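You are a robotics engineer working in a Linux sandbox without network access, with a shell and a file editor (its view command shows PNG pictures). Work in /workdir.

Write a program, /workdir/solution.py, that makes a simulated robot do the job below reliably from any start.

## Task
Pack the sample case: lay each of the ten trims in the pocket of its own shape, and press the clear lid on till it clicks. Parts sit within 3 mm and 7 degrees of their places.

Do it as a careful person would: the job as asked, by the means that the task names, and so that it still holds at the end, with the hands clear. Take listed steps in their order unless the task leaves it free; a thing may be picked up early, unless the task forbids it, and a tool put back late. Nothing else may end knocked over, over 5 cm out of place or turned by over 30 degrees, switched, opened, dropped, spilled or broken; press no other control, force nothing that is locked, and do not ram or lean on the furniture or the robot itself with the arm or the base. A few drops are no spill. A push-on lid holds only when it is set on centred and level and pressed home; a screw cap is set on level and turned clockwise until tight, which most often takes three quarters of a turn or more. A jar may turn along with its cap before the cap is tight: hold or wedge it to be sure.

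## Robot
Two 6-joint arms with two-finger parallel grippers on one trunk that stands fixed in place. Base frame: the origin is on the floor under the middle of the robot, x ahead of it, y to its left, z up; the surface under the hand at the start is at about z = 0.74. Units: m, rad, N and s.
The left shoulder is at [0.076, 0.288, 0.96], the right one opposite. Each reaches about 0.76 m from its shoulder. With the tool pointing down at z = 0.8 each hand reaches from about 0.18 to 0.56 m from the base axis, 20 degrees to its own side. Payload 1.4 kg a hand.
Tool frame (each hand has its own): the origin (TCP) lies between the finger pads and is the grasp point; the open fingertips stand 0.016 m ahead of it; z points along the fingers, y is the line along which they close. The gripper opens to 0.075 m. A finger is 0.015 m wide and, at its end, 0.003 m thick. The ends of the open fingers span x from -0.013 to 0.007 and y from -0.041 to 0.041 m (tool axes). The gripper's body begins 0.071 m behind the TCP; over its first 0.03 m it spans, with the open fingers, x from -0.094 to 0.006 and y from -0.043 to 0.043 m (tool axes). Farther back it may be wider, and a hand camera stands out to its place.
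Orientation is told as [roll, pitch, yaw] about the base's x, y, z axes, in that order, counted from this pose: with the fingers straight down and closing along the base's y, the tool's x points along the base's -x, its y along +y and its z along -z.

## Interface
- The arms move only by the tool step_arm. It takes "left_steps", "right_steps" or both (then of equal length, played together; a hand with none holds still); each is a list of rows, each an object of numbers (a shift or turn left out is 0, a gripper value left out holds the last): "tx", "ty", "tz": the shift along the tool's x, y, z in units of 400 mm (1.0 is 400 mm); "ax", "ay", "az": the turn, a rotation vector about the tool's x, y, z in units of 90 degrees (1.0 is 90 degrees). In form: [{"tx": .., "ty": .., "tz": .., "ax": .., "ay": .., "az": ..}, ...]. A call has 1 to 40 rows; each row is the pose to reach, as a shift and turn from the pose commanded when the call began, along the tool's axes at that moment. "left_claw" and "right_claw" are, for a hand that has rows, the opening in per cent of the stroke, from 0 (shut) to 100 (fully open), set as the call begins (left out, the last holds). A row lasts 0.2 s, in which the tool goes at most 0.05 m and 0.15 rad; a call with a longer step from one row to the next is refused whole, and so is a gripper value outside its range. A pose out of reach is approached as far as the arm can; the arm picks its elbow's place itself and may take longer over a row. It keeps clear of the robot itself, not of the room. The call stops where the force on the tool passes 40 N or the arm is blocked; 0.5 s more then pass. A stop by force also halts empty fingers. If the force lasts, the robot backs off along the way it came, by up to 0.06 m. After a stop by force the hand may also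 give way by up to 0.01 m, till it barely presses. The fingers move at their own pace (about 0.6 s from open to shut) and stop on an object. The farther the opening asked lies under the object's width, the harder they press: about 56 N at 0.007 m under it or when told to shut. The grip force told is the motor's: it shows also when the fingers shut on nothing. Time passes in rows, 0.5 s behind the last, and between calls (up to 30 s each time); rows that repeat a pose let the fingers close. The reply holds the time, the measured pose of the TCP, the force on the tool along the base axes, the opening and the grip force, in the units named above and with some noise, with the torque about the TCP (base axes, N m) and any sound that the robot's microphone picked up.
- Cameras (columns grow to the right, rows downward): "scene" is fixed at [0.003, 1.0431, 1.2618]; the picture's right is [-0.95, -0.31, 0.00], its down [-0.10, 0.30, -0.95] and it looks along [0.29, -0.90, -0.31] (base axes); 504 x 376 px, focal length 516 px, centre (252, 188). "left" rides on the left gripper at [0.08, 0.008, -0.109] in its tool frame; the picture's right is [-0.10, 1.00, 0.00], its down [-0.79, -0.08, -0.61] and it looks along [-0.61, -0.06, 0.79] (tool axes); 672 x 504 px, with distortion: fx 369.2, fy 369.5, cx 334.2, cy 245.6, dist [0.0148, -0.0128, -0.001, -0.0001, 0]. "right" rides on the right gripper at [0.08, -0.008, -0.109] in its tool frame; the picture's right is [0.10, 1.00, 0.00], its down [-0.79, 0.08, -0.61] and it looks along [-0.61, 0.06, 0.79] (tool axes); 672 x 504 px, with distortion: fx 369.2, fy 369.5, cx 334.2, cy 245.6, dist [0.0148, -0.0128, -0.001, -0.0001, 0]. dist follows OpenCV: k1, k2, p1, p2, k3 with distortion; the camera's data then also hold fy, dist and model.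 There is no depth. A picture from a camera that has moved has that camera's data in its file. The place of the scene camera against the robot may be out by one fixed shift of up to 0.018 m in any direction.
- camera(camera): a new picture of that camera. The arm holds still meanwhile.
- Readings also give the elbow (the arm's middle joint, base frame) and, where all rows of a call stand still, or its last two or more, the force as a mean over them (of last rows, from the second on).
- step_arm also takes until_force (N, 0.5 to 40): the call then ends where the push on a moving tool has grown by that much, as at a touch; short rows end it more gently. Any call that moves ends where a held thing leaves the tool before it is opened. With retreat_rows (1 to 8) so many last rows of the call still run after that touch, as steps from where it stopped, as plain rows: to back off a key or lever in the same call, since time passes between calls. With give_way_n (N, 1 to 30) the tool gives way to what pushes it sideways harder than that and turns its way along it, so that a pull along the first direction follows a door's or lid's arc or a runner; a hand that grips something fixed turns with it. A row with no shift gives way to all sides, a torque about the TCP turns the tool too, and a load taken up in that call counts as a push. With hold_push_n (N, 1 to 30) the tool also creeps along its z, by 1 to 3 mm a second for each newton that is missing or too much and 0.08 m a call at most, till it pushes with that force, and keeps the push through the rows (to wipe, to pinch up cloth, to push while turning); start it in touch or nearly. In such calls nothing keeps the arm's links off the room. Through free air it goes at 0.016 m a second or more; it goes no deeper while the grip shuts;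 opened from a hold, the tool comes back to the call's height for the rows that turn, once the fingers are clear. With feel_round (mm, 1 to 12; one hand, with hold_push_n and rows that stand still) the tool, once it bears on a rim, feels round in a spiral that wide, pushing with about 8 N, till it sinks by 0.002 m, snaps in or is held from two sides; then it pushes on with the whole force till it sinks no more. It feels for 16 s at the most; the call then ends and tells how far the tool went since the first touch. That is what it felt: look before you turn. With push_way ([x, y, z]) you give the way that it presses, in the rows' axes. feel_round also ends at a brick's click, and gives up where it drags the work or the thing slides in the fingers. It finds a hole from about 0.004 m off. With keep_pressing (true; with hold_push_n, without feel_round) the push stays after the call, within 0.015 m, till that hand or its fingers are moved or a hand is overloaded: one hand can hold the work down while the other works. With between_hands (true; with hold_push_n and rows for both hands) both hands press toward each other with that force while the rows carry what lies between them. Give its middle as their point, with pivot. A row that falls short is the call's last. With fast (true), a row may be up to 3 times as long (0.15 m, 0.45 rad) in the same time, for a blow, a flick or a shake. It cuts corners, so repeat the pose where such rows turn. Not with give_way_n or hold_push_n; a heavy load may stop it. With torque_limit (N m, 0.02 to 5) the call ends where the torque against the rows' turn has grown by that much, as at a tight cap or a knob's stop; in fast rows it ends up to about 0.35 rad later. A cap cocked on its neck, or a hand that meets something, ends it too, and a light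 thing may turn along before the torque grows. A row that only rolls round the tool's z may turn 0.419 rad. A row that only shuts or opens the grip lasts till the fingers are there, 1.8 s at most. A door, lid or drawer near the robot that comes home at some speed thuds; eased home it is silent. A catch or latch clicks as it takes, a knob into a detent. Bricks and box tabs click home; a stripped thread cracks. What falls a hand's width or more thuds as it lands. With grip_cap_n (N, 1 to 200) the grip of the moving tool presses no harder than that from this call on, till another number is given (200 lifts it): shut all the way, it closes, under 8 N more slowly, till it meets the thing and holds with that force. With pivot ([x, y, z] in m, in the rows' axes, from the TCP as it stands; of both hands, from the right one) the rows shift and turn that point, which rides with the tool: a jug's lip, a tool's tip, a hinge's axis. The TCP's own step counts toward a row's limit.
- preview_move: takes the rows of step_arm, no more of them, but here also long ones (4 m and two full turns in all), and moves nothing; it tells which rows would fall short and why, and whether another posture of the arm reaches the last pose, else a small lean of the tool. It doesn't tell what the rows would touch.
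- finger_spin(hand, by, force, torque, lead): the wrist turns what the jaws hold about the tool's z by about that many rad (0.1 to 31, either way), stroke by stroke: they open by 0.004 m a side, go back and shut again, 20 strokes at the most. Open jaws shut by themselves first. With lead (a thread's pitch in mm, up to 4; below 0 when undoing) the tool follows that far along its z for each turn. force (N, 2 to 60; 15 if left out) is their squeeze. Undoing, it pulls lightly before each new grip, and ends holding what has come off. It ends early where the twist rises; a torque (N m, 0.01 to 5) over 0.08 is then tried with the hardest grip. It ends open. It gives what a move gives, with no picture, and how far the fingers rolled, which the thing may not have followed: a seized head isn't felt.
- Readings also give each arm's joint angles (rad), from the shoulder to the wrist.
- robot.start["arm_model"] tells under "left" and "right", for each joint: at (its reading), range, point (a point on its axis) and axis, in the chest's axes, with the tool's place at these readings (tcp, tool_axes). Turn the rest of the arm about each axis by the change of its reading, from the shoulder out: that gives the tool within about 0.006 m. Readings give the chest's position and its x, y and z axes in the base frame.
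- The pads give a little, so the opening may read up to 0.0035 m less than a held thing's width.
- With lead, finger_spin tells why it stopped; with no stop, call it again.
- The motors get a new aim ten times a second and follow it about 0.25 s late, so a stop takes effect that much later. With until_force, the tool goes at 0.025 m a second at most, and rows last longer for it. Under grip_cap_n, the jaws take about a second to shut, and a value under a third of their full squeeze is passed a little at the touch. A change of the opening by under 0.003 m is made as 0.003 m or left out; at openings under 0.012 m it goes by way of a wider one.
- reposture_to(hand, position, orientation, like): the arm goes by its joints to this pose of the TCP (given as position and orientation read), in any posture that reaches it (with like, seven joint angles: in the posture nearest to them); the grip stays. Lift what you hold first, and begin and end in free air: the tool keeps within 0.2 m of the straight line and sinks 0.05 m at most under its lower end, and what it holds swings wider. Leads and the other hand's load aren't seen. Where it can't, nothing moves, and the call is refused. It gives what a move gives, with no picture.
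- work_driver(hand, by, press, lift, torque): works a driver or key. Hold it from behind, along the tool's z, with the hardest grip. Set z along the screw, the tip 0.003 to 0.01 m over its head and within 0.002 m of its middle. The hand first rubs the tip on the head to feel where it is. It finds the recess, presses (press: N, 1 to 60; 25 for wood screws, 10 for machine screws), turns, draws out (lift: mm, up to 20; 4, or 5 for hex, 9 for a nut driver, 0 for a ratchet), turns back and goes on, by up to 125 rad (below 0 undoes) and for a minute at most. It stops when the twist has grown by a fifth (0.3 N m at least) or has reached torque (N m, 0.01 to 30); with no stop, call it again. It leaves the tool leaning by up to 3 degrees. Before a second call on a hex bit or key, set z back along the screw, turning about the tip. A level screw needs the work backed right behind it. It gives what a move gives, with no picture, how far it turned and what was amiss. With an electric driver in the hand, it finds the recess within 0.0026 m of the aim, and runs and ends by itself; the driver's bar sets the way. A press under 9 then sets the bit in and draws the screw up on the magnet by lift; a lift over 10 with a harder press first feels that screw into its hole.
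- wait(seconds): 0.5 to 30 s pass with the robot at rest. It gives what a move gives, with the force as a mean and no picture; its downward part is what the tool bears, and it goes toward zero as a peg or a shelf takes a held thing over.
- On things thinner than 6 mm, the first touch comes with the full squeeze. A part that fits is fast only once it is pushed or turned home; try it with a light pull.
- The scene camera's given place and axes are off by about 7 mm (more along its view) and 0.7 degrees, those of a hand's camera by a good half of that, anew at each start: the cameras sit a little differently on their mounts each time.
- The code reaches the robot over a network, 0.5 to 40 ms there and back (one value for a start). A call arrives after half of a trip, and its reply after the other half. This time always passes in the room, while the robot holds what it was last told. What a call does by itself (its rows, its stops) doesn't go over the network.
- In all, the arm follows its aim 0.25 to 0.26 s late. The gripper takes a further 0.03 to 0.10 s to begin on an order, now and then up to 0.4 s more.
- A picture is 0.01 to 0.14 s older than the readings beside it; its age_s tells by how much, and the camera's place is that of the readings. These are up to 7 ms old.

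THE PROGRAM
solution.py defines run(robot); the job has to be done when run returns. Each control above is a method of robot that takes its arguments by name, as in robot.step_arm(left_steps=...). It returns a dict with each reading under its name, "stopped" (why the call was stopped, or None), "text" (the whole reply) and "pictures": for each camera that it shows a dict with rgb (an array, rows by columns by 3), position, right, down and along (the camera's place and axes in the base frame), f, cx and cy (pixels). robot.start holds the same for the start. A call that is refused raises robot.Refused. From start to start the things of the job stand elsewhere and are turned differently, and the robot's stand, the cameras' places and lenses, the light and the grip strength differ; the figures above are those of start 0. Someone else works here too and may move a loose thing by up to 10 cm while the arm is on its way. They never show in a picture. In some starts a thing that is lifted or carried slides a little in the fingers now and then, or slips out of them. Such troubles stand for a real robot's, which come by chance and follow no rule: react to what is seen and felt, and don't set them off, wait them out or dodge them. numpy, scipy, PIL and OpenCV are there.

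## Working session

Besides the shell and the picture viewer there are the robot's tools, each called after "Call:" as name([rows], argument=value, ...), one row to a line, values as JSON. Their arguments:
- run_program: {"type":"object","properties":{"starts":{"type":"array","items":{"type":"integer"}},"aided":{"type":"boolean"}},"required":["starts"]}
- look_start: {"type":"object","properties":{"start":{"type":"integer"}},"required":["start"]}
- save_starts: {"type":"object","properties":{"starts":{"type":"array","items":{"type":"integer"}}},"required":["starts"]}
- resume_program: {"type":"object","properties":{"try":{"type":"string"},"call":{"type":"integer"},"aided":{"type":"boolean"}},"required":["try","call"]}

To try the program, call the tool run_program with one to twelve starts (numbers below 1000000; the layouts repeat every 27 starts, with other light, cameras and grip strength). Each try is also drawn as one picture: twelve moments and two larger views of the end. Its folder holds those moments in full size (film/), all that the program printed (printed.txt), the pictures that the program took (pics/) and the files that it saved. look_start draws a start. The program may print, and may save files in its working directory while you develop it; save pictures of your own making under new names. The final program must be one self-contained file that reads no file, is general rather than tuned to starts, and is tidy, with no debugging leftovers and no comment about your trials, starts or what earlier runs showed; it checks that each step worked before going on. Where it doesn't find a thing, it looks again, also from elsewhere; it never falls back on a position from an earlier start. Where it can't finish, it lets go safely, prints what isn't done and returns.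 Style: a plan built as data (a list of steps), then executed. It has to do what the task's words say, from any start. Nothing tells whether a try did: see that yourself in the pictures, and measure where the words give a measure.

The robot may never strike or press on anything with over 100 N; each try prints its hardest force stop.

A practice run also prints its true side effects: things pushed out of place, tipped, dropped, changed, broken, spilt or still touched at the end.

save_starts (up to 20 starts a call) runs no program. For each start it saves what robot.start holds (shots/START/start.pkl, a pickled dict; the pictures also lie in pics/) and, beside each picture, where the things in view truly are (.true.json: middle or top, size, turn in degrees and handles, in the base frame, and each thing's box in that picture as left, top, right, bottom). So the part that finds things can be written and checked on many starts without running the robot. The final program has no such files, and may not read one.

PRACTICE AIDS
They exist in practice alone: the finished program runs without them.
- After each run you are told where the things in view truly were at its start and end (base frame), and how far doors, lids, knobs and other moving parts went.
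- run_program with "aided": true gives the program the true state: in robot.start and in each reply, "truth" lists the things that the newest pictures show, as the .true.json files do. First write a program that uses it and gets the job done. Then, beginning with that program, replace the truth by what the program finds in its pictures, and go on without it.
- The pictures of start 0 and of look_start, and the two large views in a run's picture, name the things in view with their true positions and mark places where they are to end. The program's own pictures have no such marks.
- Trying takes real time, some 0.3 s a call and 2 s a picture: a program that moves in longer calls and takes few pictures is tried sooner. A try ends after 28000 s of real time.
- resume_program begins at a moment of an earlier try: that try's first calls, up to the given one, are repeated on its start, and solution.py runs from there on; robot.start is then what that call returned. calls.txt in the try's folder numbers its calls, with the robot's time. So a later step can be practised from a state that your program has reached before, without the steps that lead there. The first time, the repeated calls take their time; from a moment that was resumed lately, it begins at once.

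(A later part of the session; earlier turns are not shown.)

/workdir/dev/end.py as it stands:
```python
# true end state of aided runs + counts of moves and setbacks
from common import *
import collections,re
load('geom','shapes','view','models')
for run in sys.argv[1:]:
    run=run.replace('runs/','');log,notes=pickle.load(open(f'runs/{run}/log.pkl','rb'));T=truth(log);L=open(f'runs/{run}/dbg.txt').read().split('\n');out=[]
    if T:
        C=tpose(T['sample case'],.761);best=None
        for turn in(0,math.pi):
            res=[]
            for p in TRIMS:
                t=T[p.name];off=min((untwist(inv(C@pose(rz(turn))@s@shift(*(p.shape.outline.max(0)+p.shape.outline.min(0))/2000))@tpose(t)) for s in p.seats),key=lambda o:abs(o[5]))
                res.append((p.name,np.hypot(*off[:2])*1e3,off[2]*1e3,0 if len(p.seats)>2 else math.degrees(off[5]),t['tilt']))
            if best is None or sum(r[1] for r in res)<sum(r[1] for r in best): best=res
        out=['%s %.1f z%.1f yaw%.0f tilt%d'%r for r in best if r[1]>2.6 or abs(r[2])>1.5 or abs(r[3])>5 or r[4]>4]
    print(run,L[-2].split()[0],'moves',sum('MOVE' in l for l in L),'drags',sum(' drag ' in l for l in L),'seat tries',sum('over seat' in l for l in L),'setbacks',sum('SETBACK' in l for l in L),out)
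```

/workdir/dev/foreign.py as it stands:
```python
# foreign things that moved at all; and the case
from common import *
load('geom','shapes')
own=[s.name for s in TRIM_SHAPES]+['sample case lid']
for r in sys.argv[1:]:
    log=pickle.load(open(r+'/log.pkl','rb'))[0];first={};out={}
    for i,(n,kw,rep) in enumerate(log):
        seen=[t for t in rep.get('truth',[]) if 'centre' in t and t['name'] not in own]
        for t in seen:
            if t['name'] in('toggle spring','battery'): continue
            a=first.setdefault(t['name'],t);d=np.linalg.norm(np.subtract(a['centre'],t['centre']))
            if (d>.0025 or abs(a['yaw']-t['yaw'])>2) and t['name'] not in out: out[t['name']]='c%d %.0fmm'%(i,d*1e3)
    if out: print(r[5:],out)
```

Call:
run_program(starts=[227,254,150,148,151,157,159,136,116], aided=true)

```text
start 227: the program ran to its end; ended at 1358 s after 935 calls; force stops 0; side effects: none; picture: runs/039_start227/film.png
truly, at the start (base frame, m): sample case middle [0.419, -0.008, 0.75], turned -89.0 degrees; strap buckle middle [0.554, 0.209, 0.746], turned 141.0 degrees; round ring middle [0.547, -0.255, 0.745], turned -117.0 degrees; wedge cord lock middle [0.42, -0.185, 0.746], turned -156.0 degrees; strap slider middle [0.709, 0.067, 0.745], turned 95.0 degrees; triangle ring middle [0.358, -0.2, 0.745], turned -74.0 degrees; oval cord lock middle [0.512, 0.327, 0.746], turned 109.0 degrees; strap hook middle [0.61, -0.21, 0.745], turned 152.0 degrees; half-round ring middle [0.346, 0.21, 0.745], turned -86.0 degrees; ladder lock middle [0.732, -0.222, 0.745], turned -24.0 degrees; bell cord end middle [0.754, 0.084, 0.747], turned 64.0 degrees; sample case lid middle [0.588, -0.014, 0.764], turned -87.0 degrees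; red toggle button middle [0.376, 0.301, 0.759], turned -90.0 degrees; blue toggle button middle [0.424, 0.301, 0.759], turned -90.0 degrees; button holder middle [0.4, 0.325, 0.745], turned -90.0 degrees; green toggle button middle [0.376, 0.349, 0.759], turned -90.0 degrees
truly, at the end (base frame, m): sample case middle [0.419, -0.008, 0.75], turned -89.0 degrees; strap buckle middle [0.449, 0.091, 0.762], turned -89.0 degrees; round ring middle [0.448, 0.043, 0.761], turned 79.0 degrees; wedge cord lock middle [0.449, -0.009, 0.762], turned -90.0 degrees; strap slider middle [0.45, -0.057, 0.761], turned 90.0 degrees; triangle ring middle [0.453, -0.106, 0.761], turned -89.0 degrees; oval cord lock middle [0.386, 0.091, 0.762], turned 91.0 degrees; strap hook middle [0.386, 0.042, 0.761], turned -90.0 degrees; half-round ring middle [0.387, -0.009, 0.761], turned -89.0 degrees; ladder lock middle [0.389, -0.059, 0.761], turned -89.0 degrees; bell cord end middle [0.388, -0.108, 0.763], turned -92.0 degrees; sample case lid middle [0.419, -0.008, 0.776], turned -90.0 degrees; rotor middle [0.358, -0.501, 0.747], turned -70.0 degrees; small thumb nut middle [0.358, -0.565, 0.747], turned -90.0 degrees; spring holder middle [0.38, 0.49, 0.744], turned -90.0 degrees; floor disc middle [0.352, -0.423, 0.745], turned -90.0 degrees
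lay the wedge cord lock in its pocket: the wedge cord lock does not go into its seat
lay the strap hook in its pocket: stopped in row 14 (right hand): the held thing left the tool; the commanded pose is now the measured one
the case is packed and closed

start 254: the program ran to its end; ended at 1062 s after 748 calls; force stops 0; side effects: none; picture: runs/039_start254/film.png
truly, at the start (base frame, m): sample case middle [0.419, -0.008, 0.75], turned -89.0 degrees; strap buckle middle [0.554, 0.209, 0.746], turned 141.0 degrees; round ring middle [0.547, -0.255, 0.745], turned -117.0 degrees; wedge cord lock middle [0.42, -0.185, 0.746], turned -156.0 degrees; strap slider middle [0.709, 0.067, 0.745], turned 95.0 degrees; triangle ring middle [0.358, -0.2, 0.745], turned -74.0 degrees; oval cord lock middle [0.512, 0.327, 0.746], turned 109.0 degrees; strap hook middle [0.61, -0.21, 0.745], turned 152.0 degrees; half-round ring middle [0.346, 0.21, 0.745], turned -86.0 degrees; ladder lock middle [0.732, -0.222, 0.745], turned -24.0 degrees; bell cord end middle [0.754, 0.084, 0.747], turned 64.0 degrees; sample case lid middle [0.588, -0.014, 0.764], turned -87.0 degrees; red toggle button middle [0.376, 0.301, 0.759], turned -90.0 degrees; blue toggle button middle [0.424, 0.301, 0.759], turned -90.0 degrees; button holder middle [0.4, 0.325, 0.745], turned -90.0 degrees; green toggle button middle [0.376, 0.349, 0.759], turned -90.0 degrees
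truly, at the end (base frame, m): sample case middle [0.419, -0.008, 0.75], turned -89.0 degrees; strap buckle middle [0.447, 0.092, 0.762], turned -89.0 degrees; round ring middle [0.449, 0.043, 0.761], turned 71.0 degrees; wedge cord lock middle [0.45, -0.008, 0.762], turned -89.0 degrees; strap slider middle [0.451, -0.057, 0.761], turned 91.0 degrees; triangle ring middle [0.453, -0.108, 0.761], turned -89.0 degrees; oval cord lock middle [0.385, 0.092, 0.762], turned 90.0 degrees; strap hook middle [0.387, 0.043, 0.761], turned -89.0 degrees; half-round ring middle [0.386, -0.008, 0.761], turned -89.0 degrees; ladder lock middle [0.389, -0.059, 0.761], turned -90.0 degrees; bell cord end middle [0.388, -0.107, 0.763], turned -86.0 degrees; sample case lid middle [0.419, -0.008, 0.776], turned -89.0 degrees; rotor middle [0.358, -0.501, 0.747], turned -70.0 degrees; small thumb nut middle [0.358, -0.565, 0.747], turned -90.0 degrees; floor disc middle [0.352, -0.423, 0.745], turned -90.0 degrees; green toggle button middle [0.376, 0.349, 0.759], turned -90.0 degrees
the case is packed and closed

start 150: the program ran to its end; ended at 1251 s after 872 calls; force stops 1, the hardest at 40 N; side effects: none; picture: runs/039_start150/film.png
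truly, at the start (base frame, m): sample case middle [0.398, 0.124, 0.75], turned -95.0 degrees; strap buckle middle [0.401, 0.341, 0.746], turned 8.0 degrees; round ring middle [0.279, 0.256, 0.745], turned 9.0 degrees; wedge cord lock middle [0.548, -0.092, 0.746], turned -177.0 degrees; strap slider middle [0.593, 0.357, 0.745], turned 33.0 degrees; triangle ring middle [0.312, -0.061, 0.745], turned -132.0 degrees; oval cord lock middle [0.485, 0.316, 0.746], turned 60.0 degrees; strap hook middle [0.71, -0.048, 0.745], turned 163.0 degrees; half-round ring middle [0.479, 0.468, 0.745], turned 161.0 degrees; ladder lock middle [0.404, -0.061, 0.745], turned -79.0 degrees; bell cord end middle [0.716, 0.391, 0.747], turned -85.0 degrees; sample case lid middle [0.682, 0.13, 0.764], turned 14.0 degrees; drum hood middle [0.335, -0.187, 0.75], turned -90.0 degrees; baffle ring middle [0.43, -0.21, 0.749], turned -90.0 degrees; floor disc middle [0.302, -0.273, 0.745], turned -90.0 degrees; separator drum middle [0.521, -0.208, 0.776], turned -140.0 degrees
truly, at the end (base frame, m): sample case middle [0.398, 0.124, 0.75], turned -95.0 degrees; strap buckle middle [0.437, 0.222, 0.762], turned -95.0 degrees; round ring middle [0.432, 0.17, 0.761], turned 26.0 degrees; wedge cord lock middle [0.428, 0.121, 0.762], turned -96.0 degrees; strap slider middle [0.423, 0.072, 0.761], turned -95.0 degrees; triangle ring middle [0.42, 0.022, 0.761], turned -95.0 degrees; oval cord lock middle [0.376, 0.227, 0.762], turned 85.0 degrees; strap hook middle [0.37, 0.178, 0.761], turned -95.0 degrees; half-round ring middle [0.366, 0.128, 0.761], turned -95.0 degrees; ladder lock middle [0.363, 0.076, 0.761], turned -95.0 degrees; bell cord end middle [0.357, 0.028, 0.763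], turned -95.0 degrees; sample case lid middle [0.398, 0.124, 0.776], turned -95.0 degrees; green toggle button middle [0.326, 0.499, 0.759], turned -90.0 degrees; red toggle button middle [0.326, 0.451, 0.759], turned -90.0 degrees; yellow toggle button middle [0.374, 0.499, 0.759], turned -90.0 degrees; blue toggle button middle [0.374, 0.451, 0.759], turned -90.0 degrees
lay the strap buckle in its pocket: the strap buckle was not gripped
lay the bell cord end in its pocket: the lid is not where it was
lay the bell cord end in its pocket: stopped in row 10 (left hand): the force on the tool passed its limit at 40 N (the readings are from after the stop); the commanded pose is now the measured one
the case is packed and closed

start 148: the program ran to its end; ended at 1096 s after 758 calls; force stops 0; side effects: none; picture: runs/039_start148/film.png
truly, at the start (base frame, m): sample case middle [0.363, -0.091, 0.75], turned -93.0 degrees; strap buckle middle [0.479, 0.181, 0.746], turned -107.0 degrees; round ring middle [0.58, -0.282, 0.745], turned -74.0 degrees; wedge cord lock middle [0.263, -0.302, 0.746], turned 134.0 degrees; strap slider middle [0.436, -0.264, 0.745], turned -169.0 degrees; triangle ring middle [0.466, -0.317, 0.745], turned 152.0 degrees; oval cord lock middle [0.606, 0.194, 0.746], turned -95.0 degrees; strap hook middle [0.702, -0.203, 0.745], turned -56.0 degrees; half-round ring middle [0.503, -0.076, 0.745], turned 12.0 degrees; ladder lock middle [0.591, -0.212, 0.745], turned -49.0 degrees; bell cord end middle [0.321, 0.14, 0.747], turned -6.0 degrees; sample case lid middle [0.668, -0.004, 0.764], turned 98.0 degrees; drum hood middle [0.335, -0.387, 0.75], turned -90.0 degrees; baffle ring middle [0.43,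 -0.41, 0.749], turned -90.0 degrees; red toggle button middle [0.326, 0.251, 0.759], turned -90.0 degrees; blue toggle button middle [0.374, 0.251, 0.759], turned -90.0 degrees
truly, at the end (base frame, m): sample case middle [0.363, -0.091, 0.75], turned -93.0 degrees; strap buckle middle [0.399, 0.007, 0.762], turned -93.0 degrees; round ring middle [0.397, -0.041, 0.761], turned -76.0 degrees; wedge cord lock middle [0.393, -0.092, 0.762], turned -93.0 degrees; strap slider middle [0.391, -0.142, 0.761], turned -92.0 degrees; triangle ring middle [0.39, -0.192, 0.761], turned -93.0 degrees; oval cord lock middle [0.337, 0.01, 0.762], turned -92.0 degrees; strap hook middle [0.332, -0.04, 0.761], turned -93.0 degrees; half-round ring middle [0.331, -0.091, 0.761], turned -90.0 degrees; ladder lock middle [0.33, -0.14, 0.761], turned -92.0 degrees; bell cord end middle [0.326, -0.19, 0.763], turned -93.0 degrees; sample case lid middle [0.363, -0.091, 0.776], turned -93.0 degrees; floor disc middle [0.302, -0.473, 0.745], turned -90.0 degrees; rotor middle [0.308, -0.551, 0.747], turned -70.0 degrees; toggle spring middle [0.33, 0.422, 0.753], turned -90.0 degrees; spring holder middle [0.33, 0.44, 0.744], turned -90.0 degrees
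lay the ladder lock in its pocket: the ladder lock was not gripped
lay the oval cord lock in its pocket: the lid is not where it was
the case is packed and closed

start 151: the program ran to its end; ended at 1139 s after 763 calls; force stops 0; side effects: none; picture: runs/039_start151/film.png
truly, at the start (base frame, m): sample case middle [0.314, 0.172, 0.75], turned -93.0 degrees; strap buckle middle [0.545, 0.342, 0.746], turned 24.0 degrees; round ring middle [0.215, -0.044, 0.745], turned 95.0 degrees; wedge cord lock middle [0.42, -0.103, 0.746], turned 114.0 degrees; strap slider middle [0.635, -0.038, 0.745], turned -19.0 degrees; triangle ring middle [0.327, -0.015, 0.745], turned 131.0 degrees; oval cord lock middle [0.621, 0.174, 0.746], turned 24.0 degrees; strap hook middle [0.485, -0.082, 0.745], turned 100.0 degrees; half-round ring middle [0.473, 0.349, 0.745], turned 159.0 degrees; ladder lock middle [0.699, -0.015, 0.745], turned -111.0 degrees; bell cord end middle [0.41, 0.36, 0.747], turned -106.0 degrees; sample case lid middle [0.506, 0.133, 0.764], turned -90.0 degrees; drum hood middle [0.285, -0.187, 0.75], turned -90.0 degrees; blue toggle button middle [0.324, 0.451, 0.759], turned -90.0 degrees; red toggle button middle [0.276, 0.451, 0.759], turned -90.0 degrees; baffle ring middle [0.38, -0.21, 0.749], turned -90.0 degrees
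truly, at the end (base frame, m): sample case middle [0.314, 0.172, 0.75], turned -93.0 degrees; strap buckle middle [0.348, 0.27, 0.762], turned -93.0 degrees; round ring middle [0.346, 0.221, 0.761], turned -2.0 degrees; wedge cord lock middle [0.346, 0.17, 0.762], turned -93.0 degrees; strap slider middle [0.342, 0.122, 0.761], turned -93.0 degrees; triangle ring middle [0.341, 0.07, 0.761], turned -93.0 degrees; oval cord lock middle [0.287, 0.274, 0.762], turned 87.0 degrees; strap hook middle [0.283, 0.223, 0.761], turned -94.0 degrees; half-round ring middle [0.281, 0.175, 0.761], turned -93.0 degrees; ladder lock middle [0.28, 0.124, 0.761], turned -93.0 degrees; bell cord end middle [0.276, 0.074, 0.763], turned -92.0 degrees; sample case lid middle [0.314, 0.172, 0.776], turned 87.0 degrees; red toggle button middle [0.276, 0.451, 0.759], turned -90.0 degrees; blue toggle button middle [0.324, 0.451, 0.759], turned -90.0 degrees; button holder middle [0.3, 0.475, 0.745], turned -90.0 degrees; small thumb nut middle [0.258, -0.415, 0.747], turned -90.0 degrees
lay the round ring in its pocket: the round ring is not where it was
the case is packed and closed

start 157: the program ran to its end; ended at 1063 s after 678 calls; force stops 0; side effects: none; picture: runs/039_start157/film.png
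truly, at the start (base frame, m): sample case middle [0.36, -0.02, 0.75], turned -97.0 degrees; strap buckle middle [0.436, 0.168, 0.746], turned -53.0 degrees; round ring middle [0.717, -0.095, 0.745], turned 140.0 degrees; wedge cord lock middle [0.711, -0.176, 0.746], turned -121.0 degrees; strap slider middle [0.7, 0.082, 0.745], turned 75.0 degrees; triangle ring middle [0.377, -0.205, 0.745], turned 164.0 degrees; oval cord lock middle [0.515, 0.276, 0.746], turned 171.0 degrees; strap hook middle [0.311, -0.302, 0.745], turned -132.0 degrees; half-round ring middle [0.538, 0.135, 0.745], turned -27.0 degrees; ladder lock middle [0.665, -0.326, 0.745], turned 74.0 degrees; bell cord end middle [0.283, 0.161, 0.747], turned 126.0 degrees; sample case lid middle [0.536, -0.121, 0.764], turned -91.0 degrees; toggle spring middle [0.33, 0.458, 0.753], turned -90.0 degrees; toggle spring middle [0.33, 0.422, 0.753], turned -90.0 degrees; toggle spring middle [0.33, 0.494, 0.753], turned -90.0 degrees; toggle spring middle [0.33, 0.386, 0.753], turned -90.0 degrees
truly, at the end (base frame, m): sample case middle [0.36, -0.02, 0.75], turned -97.0 degrees; strap buckle middle [0.402, 0.076, 0.762], turned -97.0 degrees; round ring middle [0.396, 0.026, 0.761], turned -76.0 degrees; wedge cord lock middle [0.391, -0.023, 0.762], turned -97.0 degrees; strap slider middle [0.384, -0.073, 0.761], turned -97.0 degrees; triangle ring middle [0.38, -0.122, 0.761], turned -98.0 degrees; oval cord lock middle [0.341, 0.083, 0.762], turned -97.0 degrees; strap hook middle [0.335, 0.034, 0.761], turned -97.0 degrees; half-round ring middle [0.328, -0.015, 0.761], turned -97.0 degrees; ladder lock middle [0.323, -0.065, 0.761], turned -98.0 degrees; bell cord end middle [0.316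, -0.116, 0.763], turned -98.0 degrees; sample case lid middle [0.36, -0.02, 0.776], turned 82.0 degrees; floor disc middle [0.302, -0.473, 0.745], turned -90.0 degrees; rotor middle [0.308, -0.551, 0.747], turned -70.0 degrees; drum hood middle [0.335, -0.387, 0.75], turned -90.0 degrees; spring holder middle [0.33, 0.44, 0.744], turned -90.0 degrees
the case is packed and closed

start 159: the program ran to its end; ended at 973 s after 660 calls; force stops 0; side effects: none; picture: runs/039_start159/film.png
truly, at the start (base frame, m): sample case middle [0.406, 0.109, 0.75], turned -85.0 degrees; strap buckle middle [0.414, 0.291, 0.746], turned 67.0 degrees; round ring middle [0.256, 0.14, 0.745], turned 139.0 degrees; wedge cord lock middle [0.491, -0.093, 0.746], turned 110.0 degrees; strap slider middle [0.699, 0.303, 0.745], turned 121.0 degrees; triangle ring middle [0.279, -0.016, 0.745], turned 33.0 degrees; oval cord lock middle [0.398, 0.369, 0.746], turned 69.0 degrees; strap hook middle [0.713, -0.008, 0.745], turned -17.0 degrees; half-round ring middle [0.509, 0.381, 0.745], turned 25.0 degrees; ladder lock middle [0.562, -0.098, 0.745], turned 61.0 degrees; bell cord end middle [0.347, 0.312, 0.747], turned 168.0 degrees; sample case lid middle [0.702, 0.167, 0.764], turned 13.0 degrees; drum hood middle [0.335, -0.187, 0.75], turned -90.0 degrees; baffle ring middle [0.43, -0.21, 0.749], turned -90.0 degrees; floor disc middle [0.302, -0.273, 0.745], turned -90.0 degrees; separator drum middle [0.521, -0.208, 0.776], turned -140.0 degrees
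truly, at the end (base frame, m): sample case middle [0.405, 0.109, 0.75], turned -85.0 degrees; strap buckle middle [0.427, 0.21, 0.762], turned -85.0 degrees; round ring middle [0.433, 0.162, 0.761], turned 84.0 degrees; wedge cord lock middle [0.436, 0.111, 0.762], turned -87.0 degrees; strap slider middle [0.439, 0.061, 0.761], turned 95.0 degrees; triangle ring middle [0.445, 0.011, 0.761], turned -85.0 degrees; oval cord lock middle [0.365, 0.206, 0.762], turned -85.0 degrees; strap hook middle [0.368, 0.156, 0.761], turned -85.0 degrees; half-round ring middle [0.374, 0.106, 0.761], turned -86.0 degrees; ladder lock middle [0.38, 0.057, 0.761], turned -85.0 degrees; bell cord end middle [0.382, 0.007, 0.763], turned -85.0 degrees; sample case lid middle [0.405, 0.109, 0.776], turned -85.0 degrees; green toggle button middle [0.326, 0.499, 0.759], turned -90.0 degrees; red toggle button middle [0.326, 0.451, 0.759], turned -90.0 degrees; yellow toggle button middle [0.374, 0.499, 0.759], turned -90.0 degrees; blue toggle button middle [0.374, 0.451, 0.759], turned -90.0 degrees
lay the strap hook in its pocket: the lid is not where it was
the case is packed and closed

start 136: the program ran to its end; ended at 893 s after 623 calls; force stops 0; side effects: none; picture: runs/039_start136/film.png
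truly, at the start (base frame, m): sample case middle [0.377, 0.015, 0.75], turned -91.0 degrees; strap buckle middle [0.504, 0.153, 0.746], turned -158.0 degrees; round ring middle [0.321, -0.2, 0.745], turned -160.0 degrees; wedge cord lock middle [0.466, -0.182, 0.746], turned 111.0 degrees; strap slider middle [0.488, -0.002, 0.745], turned -109.0 degrees; triangle ring middle [0.251, -0.181, 0.745], turned 138.0 degrees; oval cord lock middle [0.245, 0.142, 0.746], turned 122.0 degrees; strap hook middle [0.514, -0.102, 0.745], turned -114.0 degrees; half-round ring middle [0.644, 0.193, 0.745], turned -92.0 degrees; ladder lock middle [0.683, -0.275, 0.745], turned -7.0 degrees; bell cord end middle [0.569, 0.261, 0.747], turned -81.0 degrees; sample case lid middle [0.706, -0.069, 0.764], turned 62.0 degrees; red toggle button middle [0.326, 0.301, 0.759], turned -90.0 degrees; blue toggle button middle [0.374, 0.301, 0.759], turned -90.0 degrees; drum hood middle [0.335, -0.337, 0.75], turned -90.0 degrees; button holder middle [0.35, 0.325, 0.745], turned -90.0 degrees
truly, at the end (base frame, m): sample case middle [0.376, 0.015, 0.75], turned -91.0 degrees; strap buckle middle [0.41, 0.114, 0.762], turned -91.0 degrees; round ring middle [0.408, 0.063, 0.761], turned 41.0 degrees; wedge cord lock middle [0.407, 0.014, 0.762], turned -90.0 degrees; strap slider middle [0.406, -0.037, 0.761], turned -91.0 degrees; triangle ring middle [0.406, -0.087, 0.761], turned -91.0 degrees; oval cord lock middle [0.348, 0.114, 0.762], turned 89.0 degrees; strap hook middle [0.345, 0.066, 0.761], turned -91.0 degrees; half-round ring middle [0.345, 0.017, 0.761], turned -92.0 degrees; ladder lock middle [0.345, -0.035, 0.761], turned -91.0 degrees; bell cord end middle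 [0.343, -0.085, 0.763], turned -91.0 degrees; sample case lid middle [0.376, 0.015, 0.776], turned 88.0 degrees; toggle spring middle [0.33, 0.508, 0.753], turned -90.0 degrees; toggle spring middle [0.33, 0.544, 0.753], turned -90.0 degrees; toggle spring middle [0.33, 0.472, 0.753], turned -90.0 degrees; rotor middle [0.308, -0.501, 0.747], turned -70.0 degrees
the case is packed and closed

start 116: the program ran to its end; ended at 870 s after 611 calls; force stops 0; side effects: none; picture: runs/039_start116/film.png
truly, at the start (base frame, m): sample case middle [0.28, 0.04, 0.75], turned -90.0 degrees; strap buckle middle [0.427, 0.289, 0.746], turned -42.0 degrees; round ring middle [0.408, -0.206, 0.745], turned -10.0 degrees; wedge cord lock middle [0.567, -0.227, 0.746], turned 161.0 degrees; strap slider middle [0.264, 0.221, 0.745], turned -99.0 degrees; triangle ring middle [0.277, -0.155, 0.745], turned 44.0 degrees; oval cord lock middle [0.338, 0.273, 0.746], turned -32.0 degrees; strap hook middle [0.203, -0.157, 0.745], turned 43.0 degrees; half-round ring middle [0.201, 0.232, 0.745], turned 128.0 degrees; ladder lock middle [0.485, -0.111, 0.745], turned 111.0 degrees; bell cord end middle [0.542, 0.046, 0.747], turned 19.0 degrees; sample case lid middle [0.441, 0.079, 0.764], turned -91.0 degrees; blue toggle button middle [0.274, 0.351, 0.759], turned -90.0 degrees; drum hood middle [0.235, -0.287, 0.75], turned -90.0 degrees; separator drum middle [0.421, -0.308, 0.776], turned -140.0 degrees; baffle ring middle [0.33, -0.31, 0.749], turned -90.0 degrees
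truly, at the end (base frame, m): sample case middle [0.28, 0.04, 0.75], turned -90.0 degrees; strap buckle middle [0.31, 0.141, 0.762], turned -89.0 degrees; round ring middle [0.311, 0.09, 0.761], turned -137.0 degrees; wedge cord lock middle [0.311, 0.04, 0.762], turned -90.0 degrees; strap slider middle [0.311, -0.01, 0.761], turned -90.0 degrees; triangle ring middle [0.312, -0.059, 0.761], turned -90.0 degrees; oval cord lock middle [0.249, 0.14, 0.762], turned -90.0 degrees; strap hook middle [0.247, 0.091, 0.761], turned -90.0 degrees; half-round ring middle [0.249, 0.041, 0.761], turned -90.0 degrees; ladder lock middle [0.248, -0.01, 0.761], turned -90.0 degrees; bell cord end middle [0.249, -0.059, 0.763], turned -90.0 degrees; sample case lid middle [0.28, 0.04, 0.776], turned -90.0 degrees; separator base middle [0.345, -0.505, 0.779], turned -90.0 degrees; yellow toggle button middle [0.274, 0.399, 0.759], turned -90.0 degrees; green toggle button middle [0.226, 0.399, 0.759], turned -90.0 degrees; spring holder middle [0.23, 0.54, 0.744], turned -90.0 degrees
lay the oval cord lock in its pocket: the oval cord lock is not where it was
the case is packed and closed
```

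```bash
cd /workdir && ls && wc -l src/*.py && ls runs | tail -12
```

```text
__pycache__
dev
out
pics
runs
shots
solution.py
src
src_017
src_020
src_031
src_033
src_034
src_037
src_038
start0
   178 src/arm.py
   136 src/bench.py
    69 src/calib.py
    49 src/exp_base.py
   172 src/find.py
   170 src/geom.py
   652 src/job.py
   234 src/models.py
   119 src/motion.py
   291 src/plan.py
    84 src/shapes.py
   184 src/view.py
  2338 total
038_start146
038_start173
038_start200
039_start116
039_start136
039_start148
039_start150
039_start151
039_start157
039_start159
039_start227
039_start254
```

```bash
cd /workdir && export PYTHONPATH=$PYTHONPATH:dev && python dev/end.py runs/039_start* 2>&1 | tail -40; python dev/foreign.py runs/039_start* 2>&1 | tail -20; python dev/drags.py runs/039_start* 2>&1 | tail -30
```

```text
039_start116 859s moves 16 drags 2 seat tries 15 setbacks 1 []
039_start136 881s moves 16 drags 1 seat tries 14 setbacks 0 []
039_start148 1085s moves 22 drags 5 seat tries 13 setbacks 2 []
039_start150 1240s moves 29 drags 12 seat tries 14 setbacks 3 []
039_start151 1129s moves 20 drags 3 seat tries 20 setbacks 1 []
039_start157 1052s moves 18 drags 3 seat tries 12 setbacks 0 []
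039_start159 963s moves 18 drags 3 seat tries 13 setbacks 1 []
039_start227 1347s moves 24 drags 7 seat tries 23 setbacks 2 []
039_start254 1051s moves 22 drags 7 seat tries 11 setbacks 0 []
039_start150 bell cord  46 r0.613 moved 10 of 13 tilt 0 F7 [-2.1 1.7 -1.2]
039_start150 bell cord  46 r0.603 moved 12 of 13 tilt 0 F6 [-1.5 0.5 -1.3]
039_start150 bell cord  51 r0.591 moved 0  tilt 0 F4   the lid is not where it was
039_start150 bell cord  51 r0.591 moved 10 of 13 tilt 0 F5 [-1.2 -1.8 0]
039_start150 bell cord  32 r0.581 moved 58  tilt 0 F6 [0.4 -0.9 -1.1]  stopped in row 10 (left hand): the forc
039_start150 strap hook 56 r0.697 moved 15 of 15 tilt 0 F7 [-0.4 0 2.9]
039_start150 strap hook 51 r0.683 moved 24 of 23 tilt 0 F8 [0.8 0.1 2.1]
039_start151 ladder loc 51 r0.700 moved 26 of 26 tilt 0 F8 [-0.2 0.5 0.5]
039_start151 ladder loc 56 r0.674 moved 18 of 23 tilt 0 F7 [1 0.3 2.3]
039_start151 ladder loc 51 r0.657 moved 18 of 24 tilt 0 F7 [0.1 -0.9 -0.3]
039_start157 wedge cord 46 r0.663 moved 24 of 21 tilt 0 F6 [2.2 -0.2 2.8]
039_start157 round ring 51 r0.688 moved 18 of 19 tilt 0 F7 [-0.3 -0.2 -2.1]
039_start157 round ring 46 r0.670 moved 18 of 19 tilt 0 F7 [-1.1 -1.3 -1.9]
039_start159 strap hook 51 r0.715 moved 0  tilt 0 F7 [0.7 0.2 3.2]  the lid is not where it was
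039_start159 strap hook 51 r0.715 moved 15 of 23 tilt 0 F9 [0.4 0.6 2.3]
039_start159 strap hook 51 r0.701 moved 17 of 23 tilt 0 F7 [1.1 -0.5 2.4]
039_start227 strap slid 46 r0.690 moved 10 of 20 tilt 0 F8 [0.5 -1.3 0.4]
039_start227 strap slid 46 r0.683 moved 12 of 20 tilt 0 F7 [1.2 -0.8 0.9]
039_start227 strap slid 46 r0.675 moved 18 of 21 tilt 0 F6 [-0.5 -0.3 0.4]
039_start227 strap slid 46 r0.658 moved 18 of 21 tilt 0 F7 [-0.7 0.3 -1.4]
039_start227 bell cord  56 r0.727 moved 13 of 14 tilt 0 F9 [2.2 2.4 2.7]
039_start227 bell cord  56 r0.716 moved 11 of 15 tilt 0 F9 [-0.7 0.4 0.6]
039_start227 bell cord  51 r0.705 moved 14 of 15 tilt 0 F7 [-2.5 -0.5 -0.3]
039_start254 strap slid 46 r0.690 moved 15 of 20 tilt 0 F8 [-0.4 -0.5 0.2]
039_start254 strap slid 46 r0.680 moved 13 of 20 tilt 0 F7 [-0.6 0.5 0]
039_start254 strap slid 46 r0.672 moved 17 of 21 tilt 0 F7 [-1 -0.1 -0.8]
039_start254 strap slid 46 r0.655 moved 17 of 21 tilt 0 F6 [-0.9 -1.7 -0.2]
039_start254 bell cord  56 r0.727 moved 11 of 14 tilt 0 F9 [1.6 1.4 1.2]
039_start254 bell cord  56 r0.718 moved 12 of 15 tilt 0 F7 [-0.3 0.6 -0.9]
039_start254 bell cord  51 r0.706 moved 14 of 15 tilt 0 F8 [-0.8 0.4 -1.5]
```

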